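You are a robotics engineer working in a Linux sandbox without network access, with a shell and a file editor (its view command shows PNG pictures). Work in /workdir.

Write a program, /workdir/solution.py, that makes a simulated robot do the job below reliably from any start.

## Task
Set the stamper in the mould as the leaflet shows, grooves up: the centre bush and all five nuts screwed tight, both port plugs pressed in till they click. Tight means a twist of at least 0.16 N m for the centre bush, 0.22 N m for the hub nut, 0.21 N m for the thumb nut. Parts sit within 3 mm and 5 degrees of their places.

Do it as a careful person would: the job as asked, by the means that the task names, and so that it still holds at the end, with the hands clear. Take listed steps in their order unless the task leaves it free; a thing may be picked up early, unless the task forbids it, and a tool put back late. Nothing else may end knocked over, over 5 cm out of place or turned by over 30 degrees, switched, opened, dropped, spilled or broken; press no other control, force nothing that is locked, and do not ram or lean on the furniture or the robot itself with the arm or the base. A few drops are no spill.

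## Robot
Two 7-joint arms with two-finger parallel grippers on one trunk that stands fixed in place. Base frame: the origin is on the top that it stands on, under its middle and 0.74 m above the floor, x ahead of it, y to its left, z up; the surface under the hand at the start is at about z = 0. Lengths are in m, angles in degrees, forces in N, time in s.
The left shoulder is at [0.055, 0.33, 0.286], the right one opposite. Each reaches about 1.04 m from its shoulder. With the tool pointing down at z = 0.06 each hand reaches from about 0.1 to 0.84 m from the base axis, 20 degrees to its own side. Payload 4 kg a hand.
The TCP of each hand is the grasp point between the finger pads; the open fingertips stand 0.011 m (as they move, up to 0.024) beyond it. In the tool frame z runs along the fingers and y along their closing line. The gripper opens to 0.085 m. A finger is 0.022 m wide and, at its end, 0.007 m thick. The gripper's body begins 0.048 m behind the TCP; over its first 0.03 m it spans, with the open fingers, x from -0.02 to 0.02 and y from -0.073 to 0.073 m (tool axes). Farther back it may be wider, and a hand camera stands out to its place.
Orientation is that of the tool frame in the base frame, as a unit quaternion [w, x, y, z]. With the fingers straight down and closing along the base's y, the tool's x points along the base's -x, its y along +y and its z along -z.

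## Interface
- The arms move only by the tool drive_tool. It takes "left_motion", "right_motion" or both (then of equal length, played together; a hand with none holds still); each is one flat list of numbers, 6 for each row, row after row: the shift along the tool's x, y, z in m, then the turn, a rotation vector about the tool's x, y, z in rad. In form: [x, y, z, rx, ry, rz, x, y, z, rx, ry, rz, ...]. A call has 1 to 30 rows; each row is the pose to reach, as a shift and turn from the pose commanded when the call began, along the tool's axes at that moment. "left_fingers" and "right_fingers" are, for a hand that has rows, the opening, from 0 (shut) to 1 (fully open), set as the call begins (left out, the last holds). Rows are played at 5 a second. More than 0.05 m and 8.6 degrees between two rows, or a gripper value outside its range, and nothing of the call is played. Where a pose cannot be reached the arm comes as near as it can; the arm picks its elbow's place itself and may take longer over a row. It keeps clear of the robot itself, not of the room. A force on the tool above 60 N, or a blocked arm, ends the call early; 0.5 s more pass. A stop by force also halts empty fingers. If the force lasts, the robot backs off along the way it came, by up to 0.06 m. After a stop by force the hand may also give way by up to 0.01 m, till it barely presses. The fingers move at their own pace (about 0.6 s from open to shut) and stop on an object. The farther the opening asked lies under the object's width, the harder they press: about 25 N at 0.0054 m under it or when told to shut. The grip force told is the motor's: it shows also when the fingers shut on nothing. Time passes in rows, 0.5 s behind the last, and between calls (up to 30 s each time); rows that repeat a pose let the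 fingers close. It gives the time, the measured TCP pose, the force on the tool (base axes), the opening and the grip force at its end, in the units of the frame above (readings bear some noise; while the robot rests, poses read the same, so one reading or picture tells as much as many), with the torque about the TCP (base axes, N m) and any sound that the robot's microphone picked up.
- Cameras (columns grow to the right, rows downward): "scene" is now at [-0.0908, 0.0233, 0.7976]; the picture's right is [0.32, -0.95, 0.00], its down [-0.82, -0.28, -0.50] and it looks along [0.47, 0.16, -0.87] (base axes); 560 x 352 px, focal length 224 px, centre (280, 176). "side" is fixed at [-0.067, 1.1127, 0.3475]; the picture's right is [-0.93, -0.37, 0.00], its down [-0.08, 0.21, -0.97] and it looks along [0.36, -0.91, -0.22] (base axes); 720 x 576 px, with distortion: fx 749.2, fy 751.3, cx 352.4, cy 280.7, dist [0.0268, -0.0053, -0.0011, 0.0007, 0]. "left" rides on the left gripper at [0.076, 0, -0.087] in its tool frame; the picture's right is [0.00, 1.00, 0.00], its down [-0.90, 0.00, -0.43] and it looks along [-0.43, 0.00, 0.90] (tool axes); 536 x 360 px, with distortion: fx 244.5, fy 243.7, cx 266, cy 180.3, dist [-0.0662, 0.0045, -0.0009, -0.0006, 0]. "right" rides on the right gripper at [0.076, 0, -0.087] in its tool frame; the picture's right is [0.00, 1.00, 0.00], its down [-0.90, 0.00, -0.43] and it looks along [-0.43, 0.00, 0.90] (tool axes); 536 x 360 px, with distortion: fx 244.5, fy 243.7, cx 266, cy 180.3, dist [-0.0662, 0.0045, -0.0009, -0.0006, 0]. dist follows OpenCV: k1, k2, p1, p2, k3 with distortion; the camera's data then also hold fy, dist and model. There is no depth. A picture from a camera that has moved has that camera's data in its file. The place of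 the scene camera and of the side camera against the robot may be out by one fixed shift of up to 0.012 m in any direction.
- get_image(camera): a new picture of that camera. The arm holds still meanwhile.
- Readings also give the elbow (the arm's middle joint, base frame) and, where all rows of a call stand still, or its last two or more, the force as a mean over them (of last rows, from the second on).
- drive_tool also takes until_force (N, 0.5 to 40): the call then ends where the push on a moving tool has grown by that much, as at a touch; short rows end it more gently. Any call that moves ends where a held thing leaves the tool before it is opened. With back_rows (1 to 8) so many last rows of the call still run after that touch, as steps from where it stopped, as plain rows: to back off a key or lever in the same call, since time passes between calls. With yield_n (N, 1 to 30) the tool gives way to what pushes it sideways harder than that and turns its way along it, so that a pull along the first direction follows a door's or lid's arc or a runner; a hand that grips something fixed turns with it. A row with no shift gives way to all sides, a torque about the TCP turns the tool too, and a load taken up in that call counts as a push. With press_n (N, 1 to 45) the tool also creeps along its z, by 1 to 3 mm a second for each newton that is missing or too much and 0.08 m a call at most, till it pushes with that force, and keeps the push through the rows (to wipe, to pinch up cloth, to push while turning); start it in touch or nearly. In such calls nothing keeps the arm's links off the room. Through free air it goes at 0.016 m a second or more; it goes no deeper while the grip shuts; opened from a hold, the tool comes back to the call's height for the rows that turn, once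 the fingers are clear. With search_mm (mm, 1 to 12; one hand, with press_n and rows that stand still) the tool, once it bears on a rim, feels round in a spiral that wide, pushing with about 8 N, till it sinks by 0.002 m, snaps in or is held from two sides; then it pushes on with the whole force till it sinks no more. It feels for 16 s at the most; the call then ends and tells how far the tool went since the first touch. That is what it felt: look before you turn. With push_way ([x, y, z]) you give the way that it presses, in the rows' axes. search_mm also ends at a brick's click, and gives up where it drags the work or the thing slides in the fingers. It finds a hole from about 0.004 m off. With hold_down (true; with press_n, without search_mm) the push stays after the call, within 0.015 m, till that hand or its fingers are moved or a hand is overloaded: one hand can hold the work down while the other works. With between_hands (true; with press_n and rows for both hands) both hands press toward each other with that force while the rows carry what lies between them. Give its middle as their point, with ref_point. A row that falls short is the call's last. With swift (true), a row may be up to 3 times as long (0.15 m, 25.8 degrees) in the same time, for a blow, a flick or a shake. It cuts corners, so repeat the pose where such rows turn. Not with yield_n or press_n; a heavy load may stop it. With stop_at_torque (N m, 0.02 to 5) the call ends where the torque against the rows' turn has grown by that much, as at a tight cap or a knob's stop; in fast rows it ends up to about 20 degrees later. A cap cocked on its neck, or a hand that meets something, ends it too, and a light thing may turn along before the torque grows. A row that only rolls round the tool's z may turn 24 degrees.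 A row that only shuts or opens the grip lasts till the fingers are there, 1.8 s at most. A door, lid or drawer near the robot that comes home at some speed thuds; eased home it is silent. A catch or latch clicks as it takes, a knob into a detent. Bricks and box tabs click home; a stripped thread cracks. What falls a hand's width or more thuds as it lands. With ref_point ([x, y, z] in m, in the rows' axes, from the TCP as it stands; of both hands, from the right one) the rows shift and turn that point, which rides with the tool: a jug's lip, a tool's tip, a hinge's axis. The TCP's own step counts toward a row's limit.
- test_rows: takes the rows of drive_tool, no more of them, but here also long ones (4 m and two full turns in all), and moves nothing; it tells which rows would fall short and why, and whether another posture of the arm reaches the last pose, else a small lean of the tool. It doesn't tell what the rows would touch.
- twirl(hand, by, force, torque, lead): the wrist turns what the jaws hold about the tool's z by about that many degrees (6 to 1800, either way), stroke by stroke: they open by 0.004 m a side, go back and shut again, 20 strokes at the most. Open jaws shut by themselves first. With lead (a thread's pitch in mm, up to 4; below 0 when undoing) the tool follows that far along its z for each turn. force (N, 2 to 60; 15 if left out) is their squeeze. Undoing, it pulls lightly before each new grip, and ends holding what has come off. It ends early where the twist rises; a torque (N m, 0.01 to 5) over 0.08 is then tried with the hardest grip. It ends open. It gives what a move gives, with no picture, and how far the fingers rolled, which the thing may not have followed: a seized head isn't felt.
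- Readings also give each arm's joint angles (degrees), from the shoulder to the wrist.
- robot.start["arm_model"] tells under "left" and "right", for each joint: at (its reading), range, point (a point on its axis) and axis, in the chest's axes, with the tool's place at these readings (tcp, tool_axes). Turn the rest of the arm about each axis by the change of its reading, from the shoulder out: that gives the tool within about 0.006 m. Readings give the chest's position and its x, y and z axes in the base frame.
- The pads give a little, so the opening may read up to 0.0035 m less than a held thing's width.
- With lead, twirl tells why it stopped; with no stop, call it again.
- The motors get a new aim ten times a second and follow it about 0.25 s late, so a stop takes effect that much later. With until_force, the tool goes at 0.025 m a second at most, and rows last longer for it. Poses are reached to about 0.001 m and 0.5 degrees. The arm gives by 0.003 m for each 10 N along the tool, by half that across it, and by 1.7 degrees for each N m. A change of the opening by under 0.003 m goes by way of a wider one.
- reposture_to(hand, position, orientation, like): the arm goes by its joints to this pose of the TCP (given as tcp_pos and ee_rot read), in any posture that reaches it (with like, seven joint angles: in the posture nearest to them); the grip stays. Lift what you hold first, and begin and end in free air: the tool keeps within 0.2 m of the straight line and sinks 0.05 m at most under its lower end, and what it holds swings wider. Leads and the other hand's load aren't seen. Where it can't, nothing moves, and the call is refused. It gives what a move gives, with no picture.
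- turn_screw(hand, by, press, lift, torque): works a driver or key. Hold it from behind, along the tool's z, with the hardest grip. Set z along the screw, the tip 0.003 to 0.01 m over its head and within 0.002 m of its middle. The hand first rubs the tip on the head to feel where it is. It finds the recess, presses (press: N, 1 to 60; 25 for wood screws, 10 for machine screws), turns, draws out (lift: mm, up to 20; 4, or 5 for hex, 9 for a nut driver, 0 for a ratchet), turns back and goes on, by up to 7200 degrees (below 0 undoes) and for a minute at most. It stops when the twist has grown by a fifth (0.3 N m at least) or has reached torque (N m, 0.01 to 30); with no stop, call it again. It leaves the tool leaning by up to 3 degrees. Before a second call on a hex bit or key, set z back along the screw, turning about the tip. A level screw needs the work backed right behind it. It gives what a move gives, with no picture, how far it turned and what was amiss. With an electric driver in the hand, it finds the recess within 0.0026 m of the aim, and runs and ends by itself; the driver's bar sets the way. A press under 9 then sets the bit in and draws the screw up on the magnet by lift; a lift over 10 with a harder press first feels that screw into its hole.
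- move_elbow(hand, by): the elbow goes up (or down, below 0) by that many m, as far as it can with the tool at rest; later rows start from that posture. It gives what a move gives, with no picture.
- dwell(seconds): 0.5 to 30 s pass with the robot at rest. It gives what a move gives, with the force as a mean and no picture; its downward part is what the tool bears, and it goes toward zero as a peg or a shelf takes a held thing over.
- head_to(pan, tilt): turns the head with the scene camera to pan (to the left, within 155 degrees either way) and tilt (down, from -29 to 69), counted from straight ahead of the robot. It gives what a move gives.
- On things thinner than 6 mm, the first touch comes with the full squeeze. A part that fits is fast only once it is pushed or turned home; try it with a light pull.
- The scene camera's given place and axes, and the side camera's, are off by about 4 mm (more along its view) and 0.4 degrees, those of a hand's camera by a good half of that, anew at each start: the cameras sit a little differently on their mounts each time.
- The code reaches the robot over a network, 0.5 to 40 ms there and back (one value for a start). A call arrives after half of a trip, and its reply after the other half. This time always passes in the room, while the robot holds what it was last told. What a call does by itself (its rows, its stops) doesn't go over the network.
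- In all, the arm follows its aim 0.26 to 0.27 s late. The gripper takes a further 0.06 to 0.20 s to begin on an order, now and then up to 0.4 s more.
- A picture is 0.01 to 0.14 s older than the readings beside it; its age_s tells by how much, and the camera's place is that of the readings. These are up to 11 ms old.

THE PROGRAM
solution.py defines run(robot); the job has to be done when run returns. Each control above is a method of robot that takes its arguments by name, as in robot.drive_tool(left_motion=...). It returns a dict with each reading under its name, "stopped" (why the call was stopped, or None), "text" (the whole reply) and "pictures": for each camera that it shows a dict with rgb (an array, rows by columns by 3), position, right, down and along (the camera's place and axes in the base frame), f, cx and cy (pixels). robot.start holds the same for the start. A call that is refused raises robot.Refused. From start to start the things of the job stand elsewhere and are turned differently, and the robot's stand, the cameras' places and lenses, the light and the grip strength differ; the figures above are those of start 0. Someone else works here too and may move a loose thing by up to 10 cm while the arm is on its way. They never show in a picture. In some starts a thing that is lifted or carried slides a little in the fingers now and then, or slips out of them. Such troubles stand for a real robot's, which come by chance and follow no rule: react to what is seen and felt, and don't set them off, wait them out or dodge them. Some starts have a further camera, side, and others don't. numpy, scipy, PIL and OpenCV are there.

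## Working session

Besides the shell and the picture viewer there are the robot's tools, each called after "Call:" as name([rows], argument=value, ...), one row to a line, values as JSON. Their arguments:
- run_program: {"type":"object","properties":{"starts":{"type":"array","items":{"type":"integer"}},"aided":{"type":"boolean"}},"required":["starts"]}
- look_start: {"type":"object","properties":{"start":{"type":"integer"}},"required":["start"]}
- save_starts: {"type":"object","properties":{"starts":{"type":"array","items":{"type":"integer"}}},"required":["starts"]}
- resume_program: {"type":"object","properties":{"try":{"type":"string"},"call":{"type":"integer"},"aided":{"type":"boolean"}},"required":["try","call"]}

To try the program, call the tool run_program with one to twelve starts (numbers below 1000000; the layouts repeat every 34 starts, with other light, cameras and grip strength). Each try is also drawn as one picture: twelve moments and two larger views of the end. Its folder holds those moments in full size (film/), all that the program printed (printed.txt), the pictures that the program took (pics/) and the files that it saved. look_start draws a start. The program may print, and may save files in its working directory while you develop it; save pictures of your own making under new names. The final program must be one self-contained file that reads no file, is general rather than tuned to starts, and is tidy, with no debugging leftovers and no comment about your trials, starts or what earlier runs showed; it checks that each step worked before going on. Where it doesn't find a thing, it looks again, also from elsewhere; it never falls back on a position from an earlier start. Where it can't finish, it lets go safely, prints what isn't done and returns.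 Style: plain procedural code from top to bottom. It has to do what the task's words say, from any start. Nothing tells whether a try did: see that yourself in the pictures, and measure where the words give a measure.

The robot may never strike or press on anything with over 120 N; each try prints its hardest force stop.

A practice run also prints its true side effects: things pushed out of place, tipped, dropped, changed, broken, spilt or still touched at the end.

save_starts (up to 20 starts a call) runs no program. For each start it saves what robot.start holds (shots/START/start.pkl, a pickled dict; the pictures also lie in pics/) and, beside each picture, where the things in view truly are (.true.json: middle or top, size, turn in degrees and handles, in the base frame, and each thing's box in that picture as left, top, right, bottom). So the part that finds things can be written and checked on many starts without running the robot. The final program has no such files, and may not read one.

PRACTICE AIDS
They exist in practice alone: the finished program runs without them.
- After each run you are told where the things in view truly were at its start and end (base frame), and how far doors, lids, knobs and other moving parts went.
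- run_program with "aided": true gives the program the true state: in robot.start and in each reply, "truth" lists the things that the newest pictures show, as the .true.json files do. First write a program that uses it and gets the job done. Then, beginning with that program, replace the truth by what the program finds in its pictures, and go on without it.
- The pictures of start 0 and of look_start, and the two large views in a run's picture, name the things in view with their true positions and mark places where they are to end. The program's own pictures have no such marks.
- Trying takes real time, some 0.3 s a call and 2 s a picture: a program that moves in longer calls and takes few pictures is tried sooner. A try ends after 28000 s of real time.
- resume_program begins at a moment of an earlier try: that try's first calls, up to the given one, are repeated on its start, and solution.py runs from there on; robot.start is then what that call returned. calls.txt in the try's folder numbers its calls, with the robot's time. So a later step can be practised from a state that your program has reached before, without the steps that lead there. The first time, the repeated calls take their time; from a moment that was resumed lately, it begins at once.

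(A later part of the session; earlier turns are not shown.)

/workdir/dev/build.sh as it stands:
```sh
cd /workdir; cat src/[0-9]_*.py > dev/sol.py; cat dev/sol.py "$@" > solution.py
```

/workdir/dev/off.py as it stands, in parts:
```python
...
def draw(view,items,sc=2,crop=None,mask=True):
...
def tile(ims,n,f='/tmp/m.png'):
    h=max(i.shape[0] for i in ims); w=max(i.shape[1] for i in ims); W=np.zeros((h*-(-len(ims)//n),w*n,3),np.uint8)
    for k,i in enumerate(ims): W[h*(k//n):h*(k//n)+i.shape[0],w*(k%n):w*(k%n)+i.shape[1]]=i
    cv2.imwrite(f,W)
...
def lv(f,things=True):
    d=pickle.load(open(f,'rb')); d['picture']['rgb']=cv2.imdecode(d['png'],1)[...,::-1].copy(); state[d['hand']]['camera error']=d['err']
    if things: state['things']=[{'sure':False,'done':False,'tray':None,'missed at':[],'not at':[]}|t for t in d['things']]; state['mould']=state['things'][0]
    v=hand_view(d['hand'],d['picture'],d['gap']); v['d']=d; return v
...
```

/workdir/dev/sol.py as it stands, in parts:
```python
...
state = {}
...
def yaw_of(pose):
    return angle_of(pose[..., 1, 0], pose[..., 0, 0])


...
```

```bash
cd /workdir; cat src/4_finding.py src/6_job.py; ls runs | tail -30; cat dev/T dev/B dev/F
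```

```text
# ---------------------------------------------------------------------------------------------
# Looking for things
# ---------------------------------------------------------------------------------------------

def look_at(point, distance, slant, hands=HANDS, unlike=()):
    """A view of the point from about that distance and slant, from another side than those in `unlike`."""
    azimuth, lean, stretch = grid(np.arange(0, 360, 15), np.arange(-25, 26, 10), (1, 1.25))
    sight = np.array([-sin(min(23, slant)), 0, cos(min(23, slant))])
    back = CAMERA_MOUNT[:3, 3] + distance * stretch[:, None] * sight
    poses = shift(*point) @ attitude(azimuth, lean) @ shift(*-back.T)
    sights = rotated(poses, sight)
    cost = abs(np.degrees(np.arccos(-sights[:, 2].clip(-1, 1))) - slant) / 8 + 8 * (stretch - 1)
    for view in unlike:
        cost += 8 * ramp(sights @ unit(point - view['pose'][:3, 3]), cos(1.7 * slant), 1)
    sight_lines = point - sights[:, None] * np.arange(0.012, distance, 0.004)[:, None]
    cost += 4 * blocked(scenery(), sight_lines).any(1)
    hand, _ = go_to_best(hands, above(poses, -0.01), cost, [FULL_GAP], relief([0.02]), 0.01)
    return [snap(hand)] if hand else []


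def spots_near(centre, radius, step):
    """A grid of points on the mat round a centre."""
    spots = np.column_stack(grid(*[np.arange(-radius, radius + step / 2, step)] * 2, 0)) + centre * [1, 1, 0]
    x, y, _ = placed(inverse(state['mould']['pose']), spots).T
    return spots[(length(spots[:, :2] - centre[:2]) <= radius) & (abs(y) < 0.62) & (x > -0.4) & (x < 0.34)]


def scan(spots, distance, views):
    """Adds views till each of the spots, taken in their order, has shown in two."""
    scene = scenery()
    spots = np.c_[spots[:, :2], height_at(scene[0], spots) + 0.012]
    count, counted = 2 * (spots[:, 2] > 0.11), 0
    while True:
        count += sum(shows(view, scene, spots, 12) for view in views[counted:])
        counted, wanted = len(views), spots[count < 2]
        if not len(wanted):
            return
        point = wanted[length(wanted - wanted[0]) < 0.6 * distance].mean(0)
        got = look_at(point, distance, 14, unlike=views)
        views += got
        count[length(spots - wanted[0]) < (0.03 if got else 0.1)] += 1


def sight_mould():
    """The mould's rough pose from the head's camera, or None."""
    stations = shift(*grid(np.arange(0.2, 0.6, 0.012), np.arange(-0.55, 0.55, 0.012)))
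    for pan in (None, 0, 25, -25):
        if pan is not None:
            state['readings'] = state['robot'].head_to(pan=pan, tilt=60)
        picture = state['robot'].get_image(camera='scene')['pictures']['scene']
        view = make_view(picture, camera_pose(picture))
        for pose, score in sweep_large([view], state['mould'], stations, np.arange(-24, 25, 6), (8, 8, 0, 0, 0, 3)):
            if score > 0.55:
                return pose
    return None


def calibrate_hand(hand):
    """Views the mould from several sides, which fixes its pose and that of the hand's camera."""
    mould, views = state['mould'], []
    for x, y in ((0, 0.055), (0, -0.055), (-0.03, 0), (0.04, 0), (0, 0.03 * SIDE[hand])):
        views += look_at(placed(mould['pose'], [x, y, 0.04])[0], 0.23, 27, [hand], views)
        if len(views) >= 3:
            model = model_of(mould)
            x, y, yaw = grid(*[np.arange(-0.036, 0.037, 0.003)] * 2, np.arange(-4, 5, 2))
            poses = shift(x, y) @ mould['pose'] @ turn('z', yaw)
            rough = poses[np.argmax(colour_score(views, model, poses, mould['pose']))]
            righted = [dict(view) for view in views]
            error, pose, fit = calibrate(righted, model, rough)
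            if fit > 0.7:
                state[hand]['camera error'] = error
                return pose, righted
    return None, []


def find_mould():
    """Finds the mould, and sets both hands' cameras right by it. Gives the views taken."""
    mould = state['mould']
    mould['pose'] = sight_mould()
    if mould['pose'] is None:
        raise RuntimeError('the mould is not to be seen')
    # Till the leaflet has been seen, the hands keep off all the room behind the mould.
    state['leaflet'] = add_thing('leaflet', mould['pose'] @ shift(x=0.16))
    (left, left_views), (right, right_views) = [calibrate_hand(hand) for hand in HANDS]
    if left is None or right is None:
        raise RuntimeError('the hands\' cameras do not make out the mould')
    mould['pose'] = between(left, right, 0.5)
    return left_views + right_views


def add_thing(kind, pose=None, **more):
    """Notes a thing. sure: its pose needs no closer look. tray: the one in whose slot it still stands."""
    thing = {'kind': kind, 'pose': pose, 'sure': False, 'done': False, 'tray': None, 'missed at': [], 'not at': []}
    state['things'].append(thing | more)
    return state['things'][-1]


def find_leaflet(views):
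    stations = state['mould']['pose'] @ shift(x=np.arange(0.15, 0.28, 0.003))
    for pose, score in sweep_large(views, state['leaflet'], stations, np.arange(-10, 11), (3, 0, 0, 0, 0, 1))[:1]:
        if score > FAIR_MATCH:
            state['leaflet']['pose'] = pose


def stock_score(views, parts, tray):
    """How well the colours bear out that these parts stand in their slots of a tray at that pose."""
    near = showing(views, scenery(), placed(tray, circle(0, 0, TRAY_TOP, 90)[:, :3]))[:5] or views
    return np.mean([colour_score(near, model_of(part), tray @ part['slot'], tray @ part['slot']) for part in parts])


def find_trays(views):
    """Finds the trays, or finds them anew. What stands in a tray's slots is where the tray is."""
    for tray in [thing for thing in state['things'] if thing['kind'] in TRAY_SLOTS]:
        parts = [part for part in state['things'] if part['tray'] is tray]
        row = [part for part in parts if part['kind'] not in RODS]
        centre, radius = (state['mould']['pose'], 0.7) if tray['pose'] is None else (tray['pose'], 0.12)
        spots, scene = spots_near(centre[:3, 3], radius, 0.01), scenery(tray, *parts)
        spots = spots[coloured(views, scene, spots + [0, 0, TRAY_TOP * MM], 'pale')]
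        found = sweep_large(views, tray, shift(*spots.T), np.arange(0, 360, 6), (5, 5, 0, 0, 0, 3))
        found = [(pose @ turn('z', yaw), score) for pose, score in found for yaw in (0, 180) if score > 0.7]
        found = [(pose, score * (stock_score(views, row, pose) if row else 1)) for pose, score in found
                 if tray['pose'] is None or angle_between(pose, tray['pose']) < 90]
        for pose, score in best_first(found)[:1]:
            corners = placed(pose, block((-130, 130), (-52, 52), TRAY_TOP))
            if score > 0.25 and all(showing(views, scene, corner[None]) for corner in corners):
                tray['pose'] = pose
                for part in parts:
                    part['pose'] = pose @ part['slot']


def sweep_part(views, part, centre, radius):
    if part['kind'] in WIDE:
        return sweep_wide(views, part, spots_near(centre, radius, 0.012))
    return sweep_small(views, part, spots_near(centre, radius, 0.003))


def survey(views):
    """Looks the whole mat over, and notes where everything is."""
    centre = state['mould']['pose'][:3, 3]
    spots = placed(state['mould']['pose'], block(np.arange(-260, 161, 60), np.arange(-560, 561, 70), 0))
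    scan(spots[np.argsort(spots[:, 1])], 0.32, views)
    find_leaflet(views)
    for kind, slots in TRAY_SLOTS.items():
        tray = add_thing(kind)
        for part, x, y, z in slots:
            add_thing(part, tray=tray, slot=shift(x * MM, y * MM, z * MM), sure=True)
    find_trays(views)
    trays = [thing['pose'] for thing in state['things'] if thing['kind'] in TRAY_SLOTS and thing['pose'] is not None]
    for kind in ('ring', 'stamper', 'bush', 'hub nut', 'red plug', 'blue plug'):
        part = add_thing(kind, sure=False)
        areas = [(tray[:3, 3], 0.14) for tray in trays] if 'thread' in PARTS[kind] else [(centre, 0.7)]
        for pose, score in best_first(sum([sweep_part(views, part, *area) for area in areas], []))[:1]:
            if score > GOOD_MATCH:
                part.update(pose=pose, sure=score > 0.8 and tilt_of(pose) < 3 and 'plug' not in kind)
                if kind in WIDE:
                    add_thing(f'{kind} stand', shift(*pose[:2, 3]) @ turn('z', (yaw_of(pose) + 45) % 90 - 45))


def examine(part, guess):
    """Looks from close by and from three sides at what may be the part. Notes its pose if it is."""
    kind, views = part['kind'], []
    point, part['pose'] = middle_of(dict(part, pose=guess)), None
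    for _ in range(3):
        views += look_at(point, 0.16 + radius_of(kind), 27, unlike=views)
    if len(views) < 2:
        return False
    found = best_first([match_resting(views, model_of(part), guess)] + sweep_part(views, part, point, 0.04))
    if kind not in WIDE and FAIR_MATCH < found[0][1] < CLEAR_MATCH:
        found += sweep_tumbled(views, part, middle_of(dict(part, pose=found[0][0])))
    for pose, score in best_first(found):
        if score > GOOD_MATCH and vacant(part, middle_of(dict(part, pose=pose))):
            part.update(pose=pose, sure=True)
            return True
    return False


def seek(part):
    """Makes sure where a part is: where it was thought to be, else near there, else anywhere on the mat."""
    if part['pose'] is not None:
        part['last seen'] = part['pose'][:3, 3]
        if examine(part, part['pose']):
            return True
    centre, views, tried = part.get('last seen', state['mould']['pose'][:3, 3]), [], []
    for radius, least in ((0.13, GOOD_MATCH), (0.28, GOOD_MATCH), (1.3, GOOD_MATCH), (1.3, FAIR_MATCH)):
        spots = spots_near(centre, radius, 0.03)
        scan(spots[np.argsort(length(spots - centre))], 0.24 if radius < 0.2 else 0.3, views)
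        find_trays(views)
        in_tray, part['pose'] = [] if part['pose'] is None else [part['pose']], None
        for guess in [pose for pose, score in sweep_part(views, part, centre, radius) if score > least] + in_tray:
            point = middle_of(dict(part, pose=guess))
            if all(length(point - other) > 0.03 for other in tried):
                tried.append(point)
                if examine(part, guess):
                    return True
                # It may have been on the move, so that these views are out of date.
                views = [view for view in views if not shows(view, scenery(), point[None])]
    return False


# ---------------------------------------------------------------------------------------------
# The job
# ---------------------------------------------------------------------------------------------

def wake_up(robot):
    state.clear()
    state.update(robot=robot, readings=robot.start, things=[], clicks=0)
    state['mould'] = add_thing('mould')
    for hand in HANDS:
        shoulder = np.array(robot.start['arm_model'][hand]['point'][0]) * [1, 1, 0] + robot.start['chest position']
        state[hand] = {'shoulder': shoulder, 'camera error': np.eye(4), 'load': None, 'parked': False}
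        take_over_pose(hand, 0.001)
        state[hand]['bias'] = reading(hand, 'tcp_pos') - state[hand]['pose'][:3, 3]
    for hand in sorted(HANDS, key=lambda hand: -SIDE[hand] * state[hand]['pose'][1, 3]):
        park(hand)


def is_at(part, seat, play):
    """Whether the part is known to stand in the seat, or up to `play` higher."""
    if not part['sure']:
        return False
    off = inverse(seat) @ part['pose']
    x, y, z = middle_of(dict(part, pose=off)) - [0, 0, height_of(part['kind']) / 2]
    turned = part['kind'] == 'ring' and abs((yaw_of(off) + 45) % 90 - 45) > 2
    lean = 1.5 if part['kind'] in WIDE else 8
    return np.hypot(x, y) < 0.003 and -0.003 < z < play + 0.0025 and tilt_of(off) < lean and not turned


def glance(hand, part, seat):
    """Sees from where the hand is whether the part stands about in the seat."""
    pose, score = match([snap(hand)], model_of(part), seat, (1, 1, 3, 1.5, 1.5, 0.5))
    part.update(pose=pose, sure=score > GOOD_MATCH)


def install(part, place):
    """Does one step of the leaflet, from wherever the part is and wherever it may get to."""
    kind = part['kind']
    rim, rest, home = state['mould']['pose'] @ shift(*np.multiply(place, MM), np.multiply(PARTS[kind]['levels'], MM))
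    play, clicks = rest[2, 3] - home[2, 3], state['clicks']
    for _ in range(30):
        if not (part['sure'] and part['pose'] is not None or seek(part)):
            raise RuntimeError(f'the {kind} is nowhere within sight and reach')
        if not is_at(part, home, play):
            hand = move(part, like_poses(kind, rest), rim[2, 3] - rest[2, 3])
            if hand is None:
                continue
            if kind != 'pin':
                glance(hand, part, rest)
                part['sure'] = is_at(part, home, play)
                if not part['sure']:
                    continue
        part.update(pose=rest, sure=False)
        if 'thread' in PARTS[kind] and not (screw_tight(part, home) and press_home(part, home, 4)):
            continue
        if kind == 'pin' and not press_home(part, home, 4):
            continue
        if 'plug' in kind and not (press_home(part, home, 25) and state['clicks'] > clicks):
            continue
        part.update(pose=home, done=True)
        return
    raise RuntimeError(f'the {kind} does not go home')


def next_part(kind):
    """One of the parts of that kind that are not yet in the mould."""
    return next(part for part in state['things'] if part['kind'] == kind and not part['done'])


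def withdraw(hand):
    """Sets down whatever the hand still holds, and takes the arm clear of the bench."""
    if holds(hand):
        set_down(hand)
    if state[hand]['load']:
        let_go(hand)
    if not state[hand]['parked']:
        park(hand)


def run(robot):
    to_do = list(STEPS)
    try:
        wake_up(robot)
        survey(find_mould())
        while to_do:
            kind, place = to_do[0]
            install(next_part(kind), place)
            to_do.pop(0)
    except (RuntimeError, robot.Refused) as trouble:
        print(f'Stopped: {trouble}.')
    for hand in HANDS:
        try:
            withdraw(hand)
        except (RuntimeError, robot.Refused) as trouble:
            print(f'The {hand} hand stays where it is: {trouble}.')
    print('Not done: ' + ', '.join(kind for kind, _ in to_do) + '.' if to_do else 'The stamper is set.')
024_start56
024_start59
024_start65
024_start66
025_start100
025_start101
025_start102
025_start103
025_start104
025_start105
026_start68
026_start69
026_start70
026_start71
026_start72
026_start73
026_start74
026_start75
026_start76
026_start77
027_start78
027_start79
027_start80
027_start81
027_start82
027_start83
027_start84
027_start85
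027_start86
027_start87
#!/bin/sh
# usage: dev/T run t0 t1 [file=log] [width]: log lines between sim times
if [ "${4:-log}" = log ]; then c=1; else c=2; fi
awk -v a=$2 -v b=$3 -v c=$c '$c>=a && $c<=b' /workdir/runs/$1/${4:-log}.txt | sed -E 's/row [0-9, ]+\(/(/; s/\(1 is at the shoulder\)//; s/  +/ /g; s/\[ /[/g; s/, /,/g' | awk '/test:|OOR/{if(++n>2)next} !/test:|OOR/{n=0} 1' | cut -c1-${5:-170} | head -${6:-45}
#!/usr/bin/env python3
# brief: dev/B run t0 t1 : one compact line per attempt
import sys,re,numpy as np
o=''; 
for l in open(f'/workdir/runs/{sys.argv[1]}/log.txt'):
    w=l.split()
    if not w or not w[0].isdigit() or not int(sys.argv[2])<=int(w[0])<=int(sys.argv[3]): continue
    def V(s): return np.array(s.split(),float)
    def C():
        m=re.search(r'c=\[(.*?)\] tilt (\S+)(?: err=\[(.*?)\])?',l); 
        return '' if not m else ','.join('%.0f'%x for x in V(m[1]))+' t'+m[2]+(' e%.0f'%np.linalg.norm(V(m[3])) if m[3] else '')
    if '=====' in l: o+=f'\n=={" ".join(w[3:])}'
    elif ' DROP' in l: o+=' DROP'
    elif re.search(r' seek [a-z]',l): o+=f'\n{w[0]}:'; sc=''
    elif 'scan ->' in l: o+=' scan'
    elif 'sweep_part' in l: m=re.search(r'(#\d+).*? (-?\d\.\d\d)/',l); sc=m[1]+' '+m[2] if m else '-'
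    elif 'examine -> True' in l: o+=f' [{sc} {C()}]'
    elif 'examine -> False' in l: o+=f' no({sc})'
    elif 'reach_for' in l: m=re.search(r'-> (\w).*?\[(.*?)\] cramped=(\w).*span=(\d+) to \[(.*?)\]',l); o+=f" {m[1].upper() if m[3]=='T' else m[1]}{V(m[2])[3]:.0f}>z{V(m[5])[2]:.0f}"
    elif re.search(r'(pick_up|measure_grip|glance) #',l): o+=f' {w[2][0]}{w[4][1:] if w[4][0]=="0" else w[4]}'+(lambda e:'' if not e or int(e[1])<3 else 'e'+e[1])(re.search(r' e(\d+)',C()))
    elif 'pick_up ->' in l: o+=' held' if 'True' in l else ' MISS'
    elif 'put ->' in l: o+=' put' if 'True' in l else ' noput'
    elif 'drag ->' in l: o+=' drag'+w[-1][0]
    elif 'uncover ->' in l: o+=' unc'+w[-1][0]
    elif 'press_home ->' in l: o+=' press'+w[4][0]
    elif 'screw_tight ->' in l: o+=' screw'+w[4][0]
    elif 'left the tool' in l: o+=' SLIP'
    elif ' went' in l: o+=' sank' if 'SANK' in l else ' search'
    elif 'OOR' in l: o+=' OOR'
    elif 'FAILED' in l or 'REFUSED' in l: o+=' '+' '.join(w[2:])[:80]
print('\n'.join(o.strip().split('\n')[:int((sys.argv+[30])[4])]))
#!/usr/bin/env python3
# dev/F run: steps that failed, or took more than n attempts
import sys,subprocess,glob,os
n=int((sys.argv+[99])[2]); drops=0
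for r in sorted(glob.glob(f'/workdir/runs/{sys.argv[1]}*')):
    t=subprocess.run(['/workdir/dev/B',os.path.basename(r),'0','99999','999'],capture_output=True,text=True).stdout; drops+=t.count('DROP')+t.count('SLIP')
    for s in t.split('\n==')[1:]:
        if 'FAILED' in s or 'REFUSED' in s or s.count('\n')>n: print(r.split('start')[1],'\n'.join(l[:230] for l in s.split('\n')[:12]))
    if 'Traceback' in open(r+'/log.txt').read(): print(r,'TRACEBACK')
print(drops,'drops')
```

```bash
cd /workdir; dev/T 027_start84 225 300 log 200 40; echo; dev/T 027_start84 245 278 rd 260 30
```

```text
 236 506 scan -> 12 views
 236 513 find_trays -> ['[195. 135.6 0. ] tilt 0.0 yaw 71.4','[257.6 -537.9 0. ] tilt 0.0 yaw 87.9']
 236 522 sweep_part -> bush #155 c=[129. -34.9 14.8] tilt 90/90 err=[-1. -1.9 0.8] 0.76/90/0 0.76/90/0 0.68/94/6 0.65/92/9 0.57/86/53
 262 545 sweep_part -> bush #167 c=[130.8 -34.5 15.3] tilt 89/90 err=[0.8 -1.5 1.3] 0.82/89/0 0.81/90/0 0.80/89/0 0.51/94/53 0.48/93/53
 262 545 examine -> True c=[130.8 -34.5 15.3] tilt 89/90 err=[0.8 -1.5 1.3]
 262 545 seek -> True
 269 553 reach_for -> left [-86.6 0.1 -18.4 -30.6 0. ] cramped=False span=22 to [332. 229.8 14.8]
 269 554 pick_up #170 0.84 c=[130.4 -34.5 15.3] tilt 89/90 err=[0.4 -1.5 1.3] 
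 273 556 let_go foot=15.0 p=[131.3 -32.7 32.3] F=[-0.5 0. 0.1] M=[2. 4. 1.] gap=27.2 g=37.9
 275 557 pick_up -> False p=[131.8 -32.3 80.2] F=[0. -0.4 0.1] M=[-1. 0. -1.] gap=32.8 g=0.0
 275 557 seek bush
 288 570 sweep_part -> bush #183 c=[131.4 -34.2 15.2] tilt 89/90 err=[0.4 -0.2 1.2] 0.86/89/0 0.86/89/0 0.86/89/0 0.45/83/53 0.28/101/20
 288 570 examine -> True c=[131.4 -34.2 15.2] tilt 89/90 err=[0.4 -0.2 1.2]
 288 570 seek -> True
 294 575 reach_for -> left [-86.6 0.1 -18.4 -30.9 0. ] cramped=False span=22 to [332. 229.8 14.8]
 294 576 pick_up #186 0.83 c=[131.6 -34.9 15.2] tilt 89/90 err=[0.6 -0.9 1.2] 
 298 578 let_go foot=14.9 p=[130.3 -34.1 32.2] F=[0.2 -0.3 -0.3] M=[0. -3. -2.] gap=27.3 g=37.9

157 248.9 drive_ l travel<go_to_best p [127.9,-32.5,91.7] F [-0.3,0.1,0.0] M [0.0,-0.01,0.0] gap 85.2 J [62,31,-20,114,9,40,-57] 
160 254.5 drive_ l travel<go_to_best p [142.7,-37.6,86.9] F [-0.3,0.5,-0.3] M [-0.01,-0.01,-0.01] gap 85.2 J [34,48,-64,114,48,54,73] 
162 255.8 drive_ l glide<rise p [142.6,-38.7,120.5] F [0.0,-0.5,0.7] M [-0.02,0.04,0.02] gap 85.2 J [32,45,-67,111,44,58,76] 
163 258.9 repost l straighten<travel<go_to_best<look_at p [142.2,-37.7,119.5] F [-0.2,0.5,0.0] M [-0.01,0.01,-0.04] gap 85.2 J [64,27,-13,113,2,44,117] 
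166 262.2 drive_ l travel<go_to_best p [114.0,-89.2,115.3] F [0.3,-0.1,0.5] M [0.04,0.02,0.03] gap 85.2 J [99,45,19,83,-4,77,25] 
169 269.0 drive_ l travel<reach_for p [131.7,-31.0,79.1] F [-0.8,0.1,-0.8] M [0.01,-0.03,-0.01] gap 32.7 J [98,47,19,92,-2,71,25] 
171 272.1 drive_ l lower<pick_up p [131.8,-32.3,32.2] F [-0.6,-0.8,0.0] M [0.01,0.03,0.03] gap 32.7 J [98,52,19,92,-4,66,25] 
172 273.2 drive_ l set_fingers<pick_up p [131.3,-32.0,32.2] F [-0.5,0.0,0.1] M [0.02,0.04,0.01] gap 27.2 J [98,52,19,92,-4,66,25] 
173 274.3 drive_ l set_fingers<let_go p [131.3,-32.0,32.2] F [0.0,-0.7,0.5] M [0.01,0.01,0.01] gap 32.8 J [98,52,19,92,-4,66,25] 
174 275.6 drive_ l glide<rise p [131.8,-31.6,80.1] F [0.0,-0.4,0.1] M [-0.01,0.0,-0.01] gap 32.8 J [98,47,19,92,-3,71,25] 
```

```bash
cd /workdir; dev/T 027_start87 2060 2110 log 200 40; echo; dev/T 027_start87 2085 2102 rd 260 30
```

```text
2062 2078 reach_for -> left [14.9 0.1 -117.3 54. 0.4] cramped=False span=22 to [161.9 -120.6 11. ]
2062 2078 pick_up #1207 0.91 c=[500. 201.4 17.2] tilt 179/180 err=[-0. -0.6 0.2] 
2068 2082 measure_grip #1211 0.91 c=[500.9 200.8 47.5] tilt 179/180 err=[-0.1 -0.2 0.5] d=[0.2 -0. 0.2] 1.1deg
2068 2082 pick_up -> True p=[504.1 216.7 56.6] F=[0.1 -0.7 -0.6] M=[3. -3. 0.] gap=22.2 g=22.4
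2073 2085 measure_grip #1214 0.92 c=[178.9 -120.5 24.5] tilt 90/90 err=[-0.1 -0.5 0.5] d=[-0.4 -0. 0.1] 0.3deg
2076 2087 let_go foot=11.0 p=[169.3 -121.1 27. ] F=[-0.3 -0.4 3.8] M=[-4. -5. -1.] gap=22.2 g=22.8
2078 2088 put -> True
2078 2088 seek red plug
2088 2095 sweep_part -> red plug #1227 c=[178.9 -122.5 11.1] tilt 90/90 err=[-0.1 -0.5 0.1] 0.91/90/0 0.90/90/0 0.90/90/0 0.90/91/0 0.90/90/0
2088 2095 examine -> True c=[178.9 -122.5 11.1] tilt 90/90 err=[-0.1 -0.5 0.1]
2088 2095 seek -> True
2098 2099 reach_for -> left [-56.7 0.1 -123.5 30.5 0. ] cramped=False span=22 to [313.7 114.3 18. ]
2098 2099 pick_up #1231 0.91 c=[178.8 -122.5 11.1] tilt 90/90 err=[-0.2 -0.5 0.1] 
2098 2100 ! #1232 stopped in (left hand): TOUCH
2101 2101 pick_up -> False p=[200.7 -122.5 99.6] F=[-0.4 -0.5 0.4] M=[1. -1. -1.] gap=33.0 g=0.1
2101 2101 seek red plug

1226 2088.4 drive_ l travel<go_to_best p [177.9,-122.8,81.5] F [-0.3,0.1,-0.4] M [-0.01,0.03,0.0] gap 85.3 J [96,38,33,106,-35,42,-117] 
1229 2094.1 drive_ l travel<reach_for p [309.1,-178.5,88.7] F [-1.2,0.0,-0.3] M [-0.01,0.0,0.0] gap 33.0 J [66,40,1,95,1,32,-8] 
1230 2098.0 drive_ l travel<reach_for p [200.8,-121.8,71.6] F [-0.9,0.0,-0.2] M [0.0,0.02,0.02] gap 33.0 J [29,64,-56,84,22,64,100] 
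1232 2100.3 drive_ l lower<pick_up p [200.7,-121.4,49.1] F [-0.1,-0.5,1.0] M [0.0,-0.11,-0.02] gap 33.0 J [29,65,-54,85,23,61,100] stopped in (left hand): TOUCH
1233 2101.9 drive_ l glide<rise p [200.7,-122.0,99.7] F [-0.4,-0.5,0.4] M [0.01,-0.01,-0.01] gap 33.0 J [28,61,-57,84,20,66,99] 
```

```bash
cd /workdir; dev/T 027_start87 2101 2200 rd 200 70 | grep -v "go_to_best" | head -24; dev/B 027_start87 2000 2500; ls runs/027_start87 runs/027_start87/film; ls runs/027_start87/pics | tail -3; cat dev/pv.py | head -30
```

```text
1233 2101.9 drive_ l glide<rise p [200.7,-122.0,99.7] F [-0.4,-0.5,0.4] M [0.01,-0.01,-0.01] gap 33.0 J [28,61,-57,84,20,66,99] 
1234 2103.2 drive_ l glide<rise p [200.7,-121.5,132.0] F [-1.3,0.2,-0.1] M [-0.02,-0.01,0.01] gap 33.0 J [28,58,-58,83,19,69,98] 
1243 2113.0 drive_ l glide<rise p [177.0,-120.0,93.0] F [0.5,-1.3,-0.2] M [0.02,-0.04,0.0] gap 84.9 J [99,43,42,97,-35,58,-13] 
1250 2123.9 drive_ l travel<reach_for p [305.0,-130.5,133.9] F [-0.5,-0.4,-0.9] M [0.01,0.01,0.01] gap 32.6 J [63,33,2,96,-2,43,7] 
1251 2127.7 drive_ l travel<reach_for p [201.1,-121.5,73.2] F [0.1,0.4,-0.7] M [0.02,0.03,-0.02] gap 32.6 J [32,59,-48,86,14,61,105] 
1253 2130.1 drive_ l lower<pick_up p [200.3,-121.8,47.2] F [-0.8,-0.9,1.2] M [0.04,-0.14,-0.07] gap 32.6 J [32,61,-46,86,16,58,105] stopped in (left hand): TOUCH
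1254 2131.7 drive_ l glide<rise p [200.5,-121.6,96.7] F [0.3,0.0,-0.1] M [-0.02,0.02,-0.01] gap 33.2 J [32,57,-49,85,14,63,104] 
1255 2132.9 drive_ l glide<rise p [200.5,-121.9,130.8] F [0.1,0.5,0.0] M [-0.03,0.02,0.07] gap 33.2 J [31,54,-50,83,12,67,104] 
1264 2142.6 drive_ l glide<rise p [176.7,-120.3,93.1] F [0.6,-0.5,0.4] M [-0.01,-0.02,0.01] gap 85.3 J [99,43,42,97,-35,58,-13] 
1271 2153.8 drive_ l travel<reach_for p [308.5,-181.4,88.2] F [0.3,0.7,0.5] M [-0.04,0.01,-0.02] gap 32.9 J [67,40,3,94,0,32,-8] 
1272 2157.7 drive_ l travel<reach_for p [200.8,-121.4,71.3] F [0.1,-0.7,-0.7] M [0.01,0.07,0.01] gap 32.9 J [29,62,-53,85,20,62,101] 
1274 2160.0 drive_ l lower<pick_up p [201.1,-121.1,48.6] F [-0.3,0.9,1.1] M [0.0,-0.16,0.06] gap 32.9 J [30,64,-52,86,21,60,101] stopped in (left hand): TOUCH
1275 2161.5 drive_ l glide<rise p [201.9,-120.5,100.3] F [-0.6,0.1,-0.3] M [0.05,0.01,-0.01] gap 32.9 J [29,60,-55,84,18,65,101] 
1276 2162.7 drive_ l glide<rise p [201.7,-121.8,133.1] F [-0.4,-0.6,-0.5] M [0.01,-0.03,0.0] gap 32.9 J [28,57,-56,83,17,69,100] 
1285 2172.5 drive_ l glide<rise p [174.9,-120.0,93.2] F [1.1,0.5,0.3] M [-0.03,-0.01,-0.01] gap 85.3 J [99,42,41,98,-36,58,-13] 
1293 2187.1 drive_ l lower<drag p [186.3,-121.6,45.8] F [-0.1,-0.6,0.0] M [-0.01,-0.01,-0.01] gap 0.1 J [75,41,1,101,-1,38,-14] stopped in (left hand): TOUCH
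1294 2188.2 drive_ l drag p [186.1,-122.7,45.8] F [-0.9,-0.2,5.3] M [0.04,0.04,-0.04] gap 0.1 J [75,41,1,101,-1,38,-13] 
1296 2190.1 drive_ l glide<drag p [186.3,-103.4,45.6] F [-1.9,0.1,6.7] M [-0.07,0.03,-0.06] gap 0.1 J [74,39,1,105,-1,35,-12] 
1297 2191.6 drive_ l glide<rise p [187.9,-102.5,83.6] F [0.4,0.4,-0.6] M [0.02,-0.01,0.01] gap 0.1 J [74,35,1,103,-1,41,-13] 
[#1181 0.98 226,2,18 t178/180 e1] L1>z34 p.91 m.78 held m.82 put
2042: [#1204 0.99 500,201,17 t179/180 e1] l54>z11 p.91 m.91 held m.92 put
2078: [#1227 0.91 179,-122,11 t90/90 e1] l30>z18 p.91 MISS
2101: [#1248 0.88 179,-122,11 t89/90 e1] l29>z18 p.91 MISS
2131: [#1269 0.91 179,-122,11 t91/90 e1] l31>z18 p.90 MISS
2161: [#1290 0.92 179,-122,11 t91/90 e1] uncF dragT
2191: [#1307 0.91 179,-94,11 t91/90 e1] l-1>z11 p.83 m.68 held m.69 put
2230: [#1330 0.85 494,200,11 t90/90 e1] l40>z18 p.85 m.93 held m.79 put g.75 pressT
==blue plug (-45, -135)
2276: [#1362 0.95 142,-283,17 t2] l-18>z18 p.96 m.68 held DROP put g.19
2307: [#1390 0.84 314,-140,46 t178] r-62>z11 p.75 m.57 held m.79 put
2374: [#1433 0.90 337,205,11 t90] r40>z18 p.82 m.89 held m.79 sank put g.83 pressT
runs/027_start87:
calls.txt
film
film.png
log.txt
pics
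printed.txt
rd.txt
solution.py
v0016.pkl
v0021.pkl
v0024.pkl
v0033.pkl
v0038.pkl
v0041.pkl
v0044.pkl
v0047.pkl
v0050.pkl
v0053.pkl
v0056.pkl
v0059.pkl
v0062.pkl
v0067.pkl
v0070.pkl
v0073.pkl
v0076.pkl
v0085.pkl
v0088.pkl
v0092.pkl
v0105.pkl
v0108.pkl
v0111.pkl
v0114.pkl
v0117.pkl
v0122.pkl
v0125.pkl
v0138.pkl
v0141.pkl
v0144.pkl
v0147.pkl
v0151.pkl
v0154.pkl
v0159.pkl
v0183.pkl
v0192.pkl
v0195.pkl
v0199.pkl
v0204.pkl
v0208.pkl
v0220.pkl
v0223.pkl
v0226.pkl
v0229.pkl
v0232.pkl
v0235.pkl
v0238.pkl
v0241.pkl
v0245.pkl
v0248.pkl
v0253.pkl
v0256.pkl
v0260.pkl
v0268.pkl
v0271.pkl
v0274.pkl
v0277.pkl
v0284.pkl
v0287.pkl
v0292.pkl
v0295.pkl
v0298.pkl
v0301.pkl
v0306.pkl
v0309.pkl
v0312.pkl
v0315.pkl
v0319.pkl
v0322.pkl
v0327.pkl
v0356.pkl
v0379.pkl
v0383.pkl
v0393.pkl
v0396.pkl
v0399.pkl
v0402.pkl
v0405.pkl
v0408.pkl
v0411.pkl
v0414.pkl
v0420.pkl
v0424.pkl
v0427.pkl
v0432.pkl
v0435.pkl
v0439.pkl
v0442.pkl
v0449.pkl
v0452.pkl
v0456.pkl
v0459.pkl
v0464.pkl
v0467.pkl
v0471.pkl
v0474.pkl
v0479.pkl
v0482.pkl
v0486.pkl
v0496.pkl
v0499.pkl
v0502.pkl
v0505.pkl
v0508.pkl
v0511.pkl
v0514.pkl
v0517.pkl
v0520.pkl
v0524.pkl
v0527.pkl
v0532.pkl
v0541.pkl
v0545.pkl
v0556.pkl
v0559.pkl
v0562.pkl
v0566.pkl
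v0572.pkl
v0580.pkl
v0583.pkl
v0586.pkl
v0593.pkl
v0597.pkl
v0603.pkl
v0608.pkl
v0611.pkl
v0615.pkl
v0618.pkl
v0623.pkl
v0626.pkl
v0630.pkl
v0640.pkl
v0643.pkl
v0646.pkl
v0649.pkl
v0652.pkl
v0655.pkl
v0658.pkl
v0661.pkl
v0664.pkl
v0667.pkl
v0671.pkl
v0674.pkl
v0684.pkl
v0687.pkl
v0690.pkl
v0696.pkl
v0700.pkl
v0706.pkl
v0713.pkl
v0716.pkl
v0720.pkl
v0732.pkl
v0735.pkl
v0738.pkl
v0741.pkl
v0746.pkl
v0749.pkl
v0752.pkl
v0755.pkl
v0761.pkl
v0765.pkl
v0768.pkl
v0773.pkl
v0776.pkl
v0780.pkl
v0790.pkl
v0793.pkl
v0796.pkl
v0799.pkl
v0802.pkl
v0805.pkl
v0808.pkl
v0811.pkl
v0814.pkl
v0817.pkl
v0821.pkl
v0827.pkl
v0830.pkl
v0835.pkl
v0840.pkl
v0846.pkl
v0849.pkl
v0858.pkl
v0861.pkl
v0866.pkl
v0869.pkl
v0876.pkl
v0882.pkl
v0892.pkl
v0897.pkl
v0902.pkl
v0906.pkl
v0911.pkl
v0914.pkl
v0917.pkl
v0920.pkl
v0923.pkl
v0926.pkl
v0929.pkl
v0933.pkl
v0939.pkl
v0945.pkl
v0948.pkl
v0951.pkl
v0955.pkl
v0965.pkl
v0968.pkl
v0972.pkl
v0981.pkl
v0985.pkl
v0988.pkl
v0998.pkl
v1001.pkl
v1004.pkl
v1013.pkl
v1017.pkl
v1023.pkl
v1032.pkl
v1042.pkl
v1045.pkl
v1049.pkl
v1059.pkl
v1062.pkl
v1065.pkl
v1070.pkl
v1073.pkl
v1076.pkl
v1082.pkl
v1092.pkl
v1095.pkl
v1102.pkl
v1108.pkl
v1112.pkl
v1115.pkl
v1120.pkl
v1123.pkl
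v1126.pkl
v1131.pkl
v1137.pkl
v1141.pkl
v1151.pkl
v1154.pkl
v1157.pkl
v1160.pkl
v1163.pkl
v1166.pkl
v1169.pkl
v1172.pkl
v1175.pkl
v1181.pkl
v1184.pkl
v1188.pkl
v1191.pkl
v1198.pkl
v1201.pkl
v1204.pkl
v1207.pkl
v1211.pkl
v1214.pkl
v1221.pkl
v1224.pkl
v1227.pkl
v1231.pkl
v1239.pkl
v1242.pkl
v1248.pkl
v1252.pkl
v1260.pkl
v1263.pkl
v1269.pkl
v1273.pkl
v1281.pkl
v1284.pkl
v1290.pkl
v1300.pkl
v1303.pkl
v1307.pkl
v1310.pkl
v1314.pkl
v1317.pkl
v1324.pkl
v1327.pkl
v1330.pkl
v1333.pkl
v1337.pkl
v1340.pkl
v1345.pkl
v1356.pkl
v1359.pkl
v1362.pkl
v1365.pkl
v1369.pkl
v1377.pkl
v1380.pkl
v1383.pkl
v1390.pkl
v1403.pkl
v1407.pkl
v1414.pkl
v1424.pkl
v1430.pkl
v1433.pkl
v1436.pkl
v1440.pkl
v1443.pkl
v1450.pkl

runs/027_start87/film:
00_0s.png
01_53s.png
02_99s.png
03_175s.png
04_338s.png
05_525s.png
06_867s.png
07_1130s.png
08_1405s.png
09_1678s.png
10_2085s.png
11_2445s.png
995_right.png
998_right.json
998_right.png
# usage: pv.py run:start:n0:n1:x,y,z ... : best crops around a point among views n0..n1
from off import *
o=dict(a.split('=') for a in sys.argv[1:] if '=' in a); ims=[]
for a in sys.argv[1:]:
    if '=' in a: continue
    r,s,n0,n1,p=a.split(':'); p=np.array(p.split(','),float)*MM
    V=[lv(f) for f in sorted(glob.glob(f'/workdir/runs/{r}_start{s}/v*.pkl')) if int(n0)<=int(f[-8:-4])<=int(n1)]
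    V=sorted([v for v in V if sample(v['free'],project(v,p[None]))[0]],key=lambda v:length(v['pose'][:3,3]-p))
    for v in (V*3)[:int(o.get('k',3))]: ims.append(draw(v,[],float(o.get('s',1.4)),(project(v,p[None])[0],int(o.get('r',75))),False))
tile(ims,int(o.get('n',6)))
```

```bash
cd /workdir/dev; sh build.sh 2>/dev/null; cat off.py | head -40; python3 - <<'E'
from off import *
ims=[draw(lv(f'/workdir/runs/027_start87/v{n}.pkl'),[],1.0,None,False) for n in (1231,1224)]
tile(ims,2)
E
```

```text
import sys,pickle,glob,json,time; sys.path.insert(0,'/workdir/dev')
from sol import *
import sol, geo
np.set_printoptions(precision=2,suppress=True,linewidth=200)
def reset():
    state.clear(); state['things']=[]; state['mould']=add_thing('mould')
    for h in HANDS: state[h]={'shoulder':np.array([.06,.33*SIDE[h],.286]),'camera error':np.eye(4),'load':None}
    for h in HANDS: state[h]['pose']=from_polar(h,[.42,105*SIDE[h],.28,0,0,0])
def draw(view,items,sc=2,crop=None,mask=True):
    im=view['picture']['rgb'][...,::-1].copy()
    if mask: im[cv2.morphologyEx(view['free'],cv2.MORPH_GRADIENT,np.ones((2,2)))>0]=(255,128,0)
    im=cv2.resize(im,None,fx=sc,fy=sc,interpolation=cv2.INTER_CUBIC)
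    for i,(kind,pose) in enumerate(items):
        for u in project(view,placed(pose,outline(kind,eye_in(view,pose))[:,:3])): cv2.circle(im,tuple(int(v) for v in ((u+.5)*sc-.5)*16),16,[(0,255,0),(255,0,255),(0,255,255)][i%3],-1,cv2.LINE_AA,4)
    if crop is not None:
        c,r=crop; im=cv2.getRectSubPix(im,(int(2*r*sc),int(2*r*sc)),(float(c[0]*sc),float(c[1]*sc)))
    return im
def tile(ims,n,f='/tmp/m.png'):
    h=max(i.shape[0] for i in ims); w=max(i.shape[1] for i in ims); W=np.zeros((h*-(-len(ims)//n),w*n,3),np.uint8)
    for k,i in enumerate(ims): W[h*(k//n):h*(k//n)+i.shape[0],w*(k%n):w*(k%n)+i.shape[1]]=i
    cv2.imwrite(f,W)
reset()
def lv(f,things=True):
    d=pickle.load(open(f,'rb')); d['picture']['rgb']=cv2.imdecode(d['png'],1)[...,::-1].copy(); state[d['hand']]['camera error']=d['err']
    if things: state['things']=[{'sure':False,'done':False,'tray':None,'missed at':[],'not at':[]}|t for t in d['things']]; state['mould']=state['things'][0]
    v=hand_view(d['hand'],d['picture'],d['gap']); v['d']=d; return v
NAMES={'bush':'centre bush','stamper':'nickel stamper','hub nut':'hub nut','pin':'centre pin','sleeve':'spacer sleeve','ring':'clamp ring','thumb nut':'thumb nut','pillar':'guide pillar','red plug':'red port plug','blue plug':'blue port plug'}
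def terr(T,k,P):
    c=middle_of(dict(kind=k,pose=P)); T=[t for t in T if t['name']==NAMES[k]]
    if not T: return f'{c*1000} tilt {tilt_of(P):.0f}'
    t=min(T,key=lambda t:length(t['centre']-c)); return f"{np.round((c-t['centre'])*1000,1)} tilt {tilt_of(P):.0f}/{t['tilt']}"
```

View /tmp/m.png

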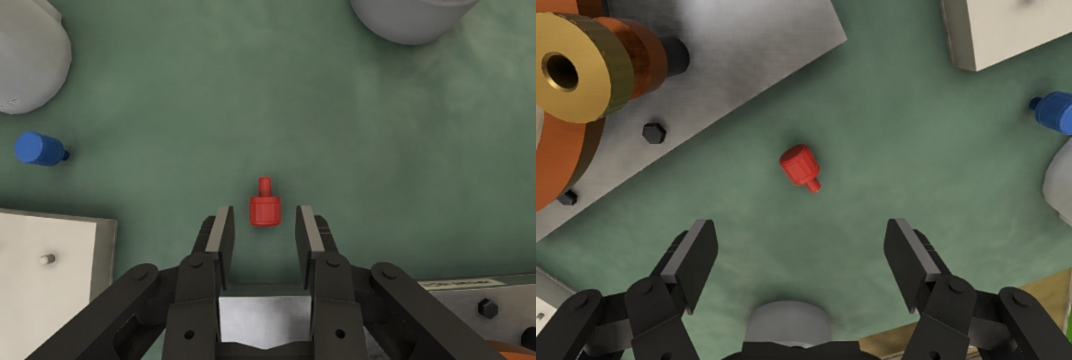

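```bash
cd /workdir/dev; sed -n '1232,1233p' ../runs/027_start87/calls.txt | cut -c1-400; grep -n "^1232" ../runs/027_start87/calls.txt | cut -c1-600; python3 - <<'E'
from off import *
v=lv('/workdir/runs/027_start87/v1231.pkl')
for t in state['things']:
    if t['pose'] is not None: print(t['kind'],(t['pose'][:3,3]*1000).round(),round(yaw_of(t['pose'])),t['done'],end=' | ')
im=cv2.imread('/workdir/runs/027_start87/film/10_2085s.png'); print(im.shape); cv2.imwrite('/tmp/m.png',im)
E
```

```text
1232 2100.3 s drive_tool
1233 2101.9 s drive_tool
1232:1232 2100.3 s drive_tool
mould [359. -21.   0.] 0 False | leaflet [578. -20.   0.] 0 False | sleeve tray [197. 315.   0.] 91 False | sleeve [441.  61.  28.] 0 True | sleeve [ 277. -103.   28.] 0 True | sleeve [ 441. -103.   28.] 0 True | sleeve [277.  61.  28.] 0 True | pin [359. -21.  28.] 0 True | pillar [444. 114.  10.] 0 True | pillar [ 444. -156.   10.] 0 True | nut tray [ 234. -369.    0.] 86 False | thumb nut [441.  61.  79.] 0 True | thumb nut [ 277. -103.   79.] 0 True | thumb nut [ 441. -103.   79.] 0 True | thumb nut [277.  61.  79.] 0 True | ring [359. -21.  59.] 0 True | ring stand [ 443. -290.    0.] 6 False | stamper [359. -21.  58.] 0 True | stamper stand [414. 300.   0.] 0 False | bush [359. -21.  28.] 0 True | hub nut [359. -21.  71.] 0 True | red plug [ 162. -122.   11.] 0 False | blue plug [ 141. -282.    0.] 0 False | (400, 640, 3)
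```

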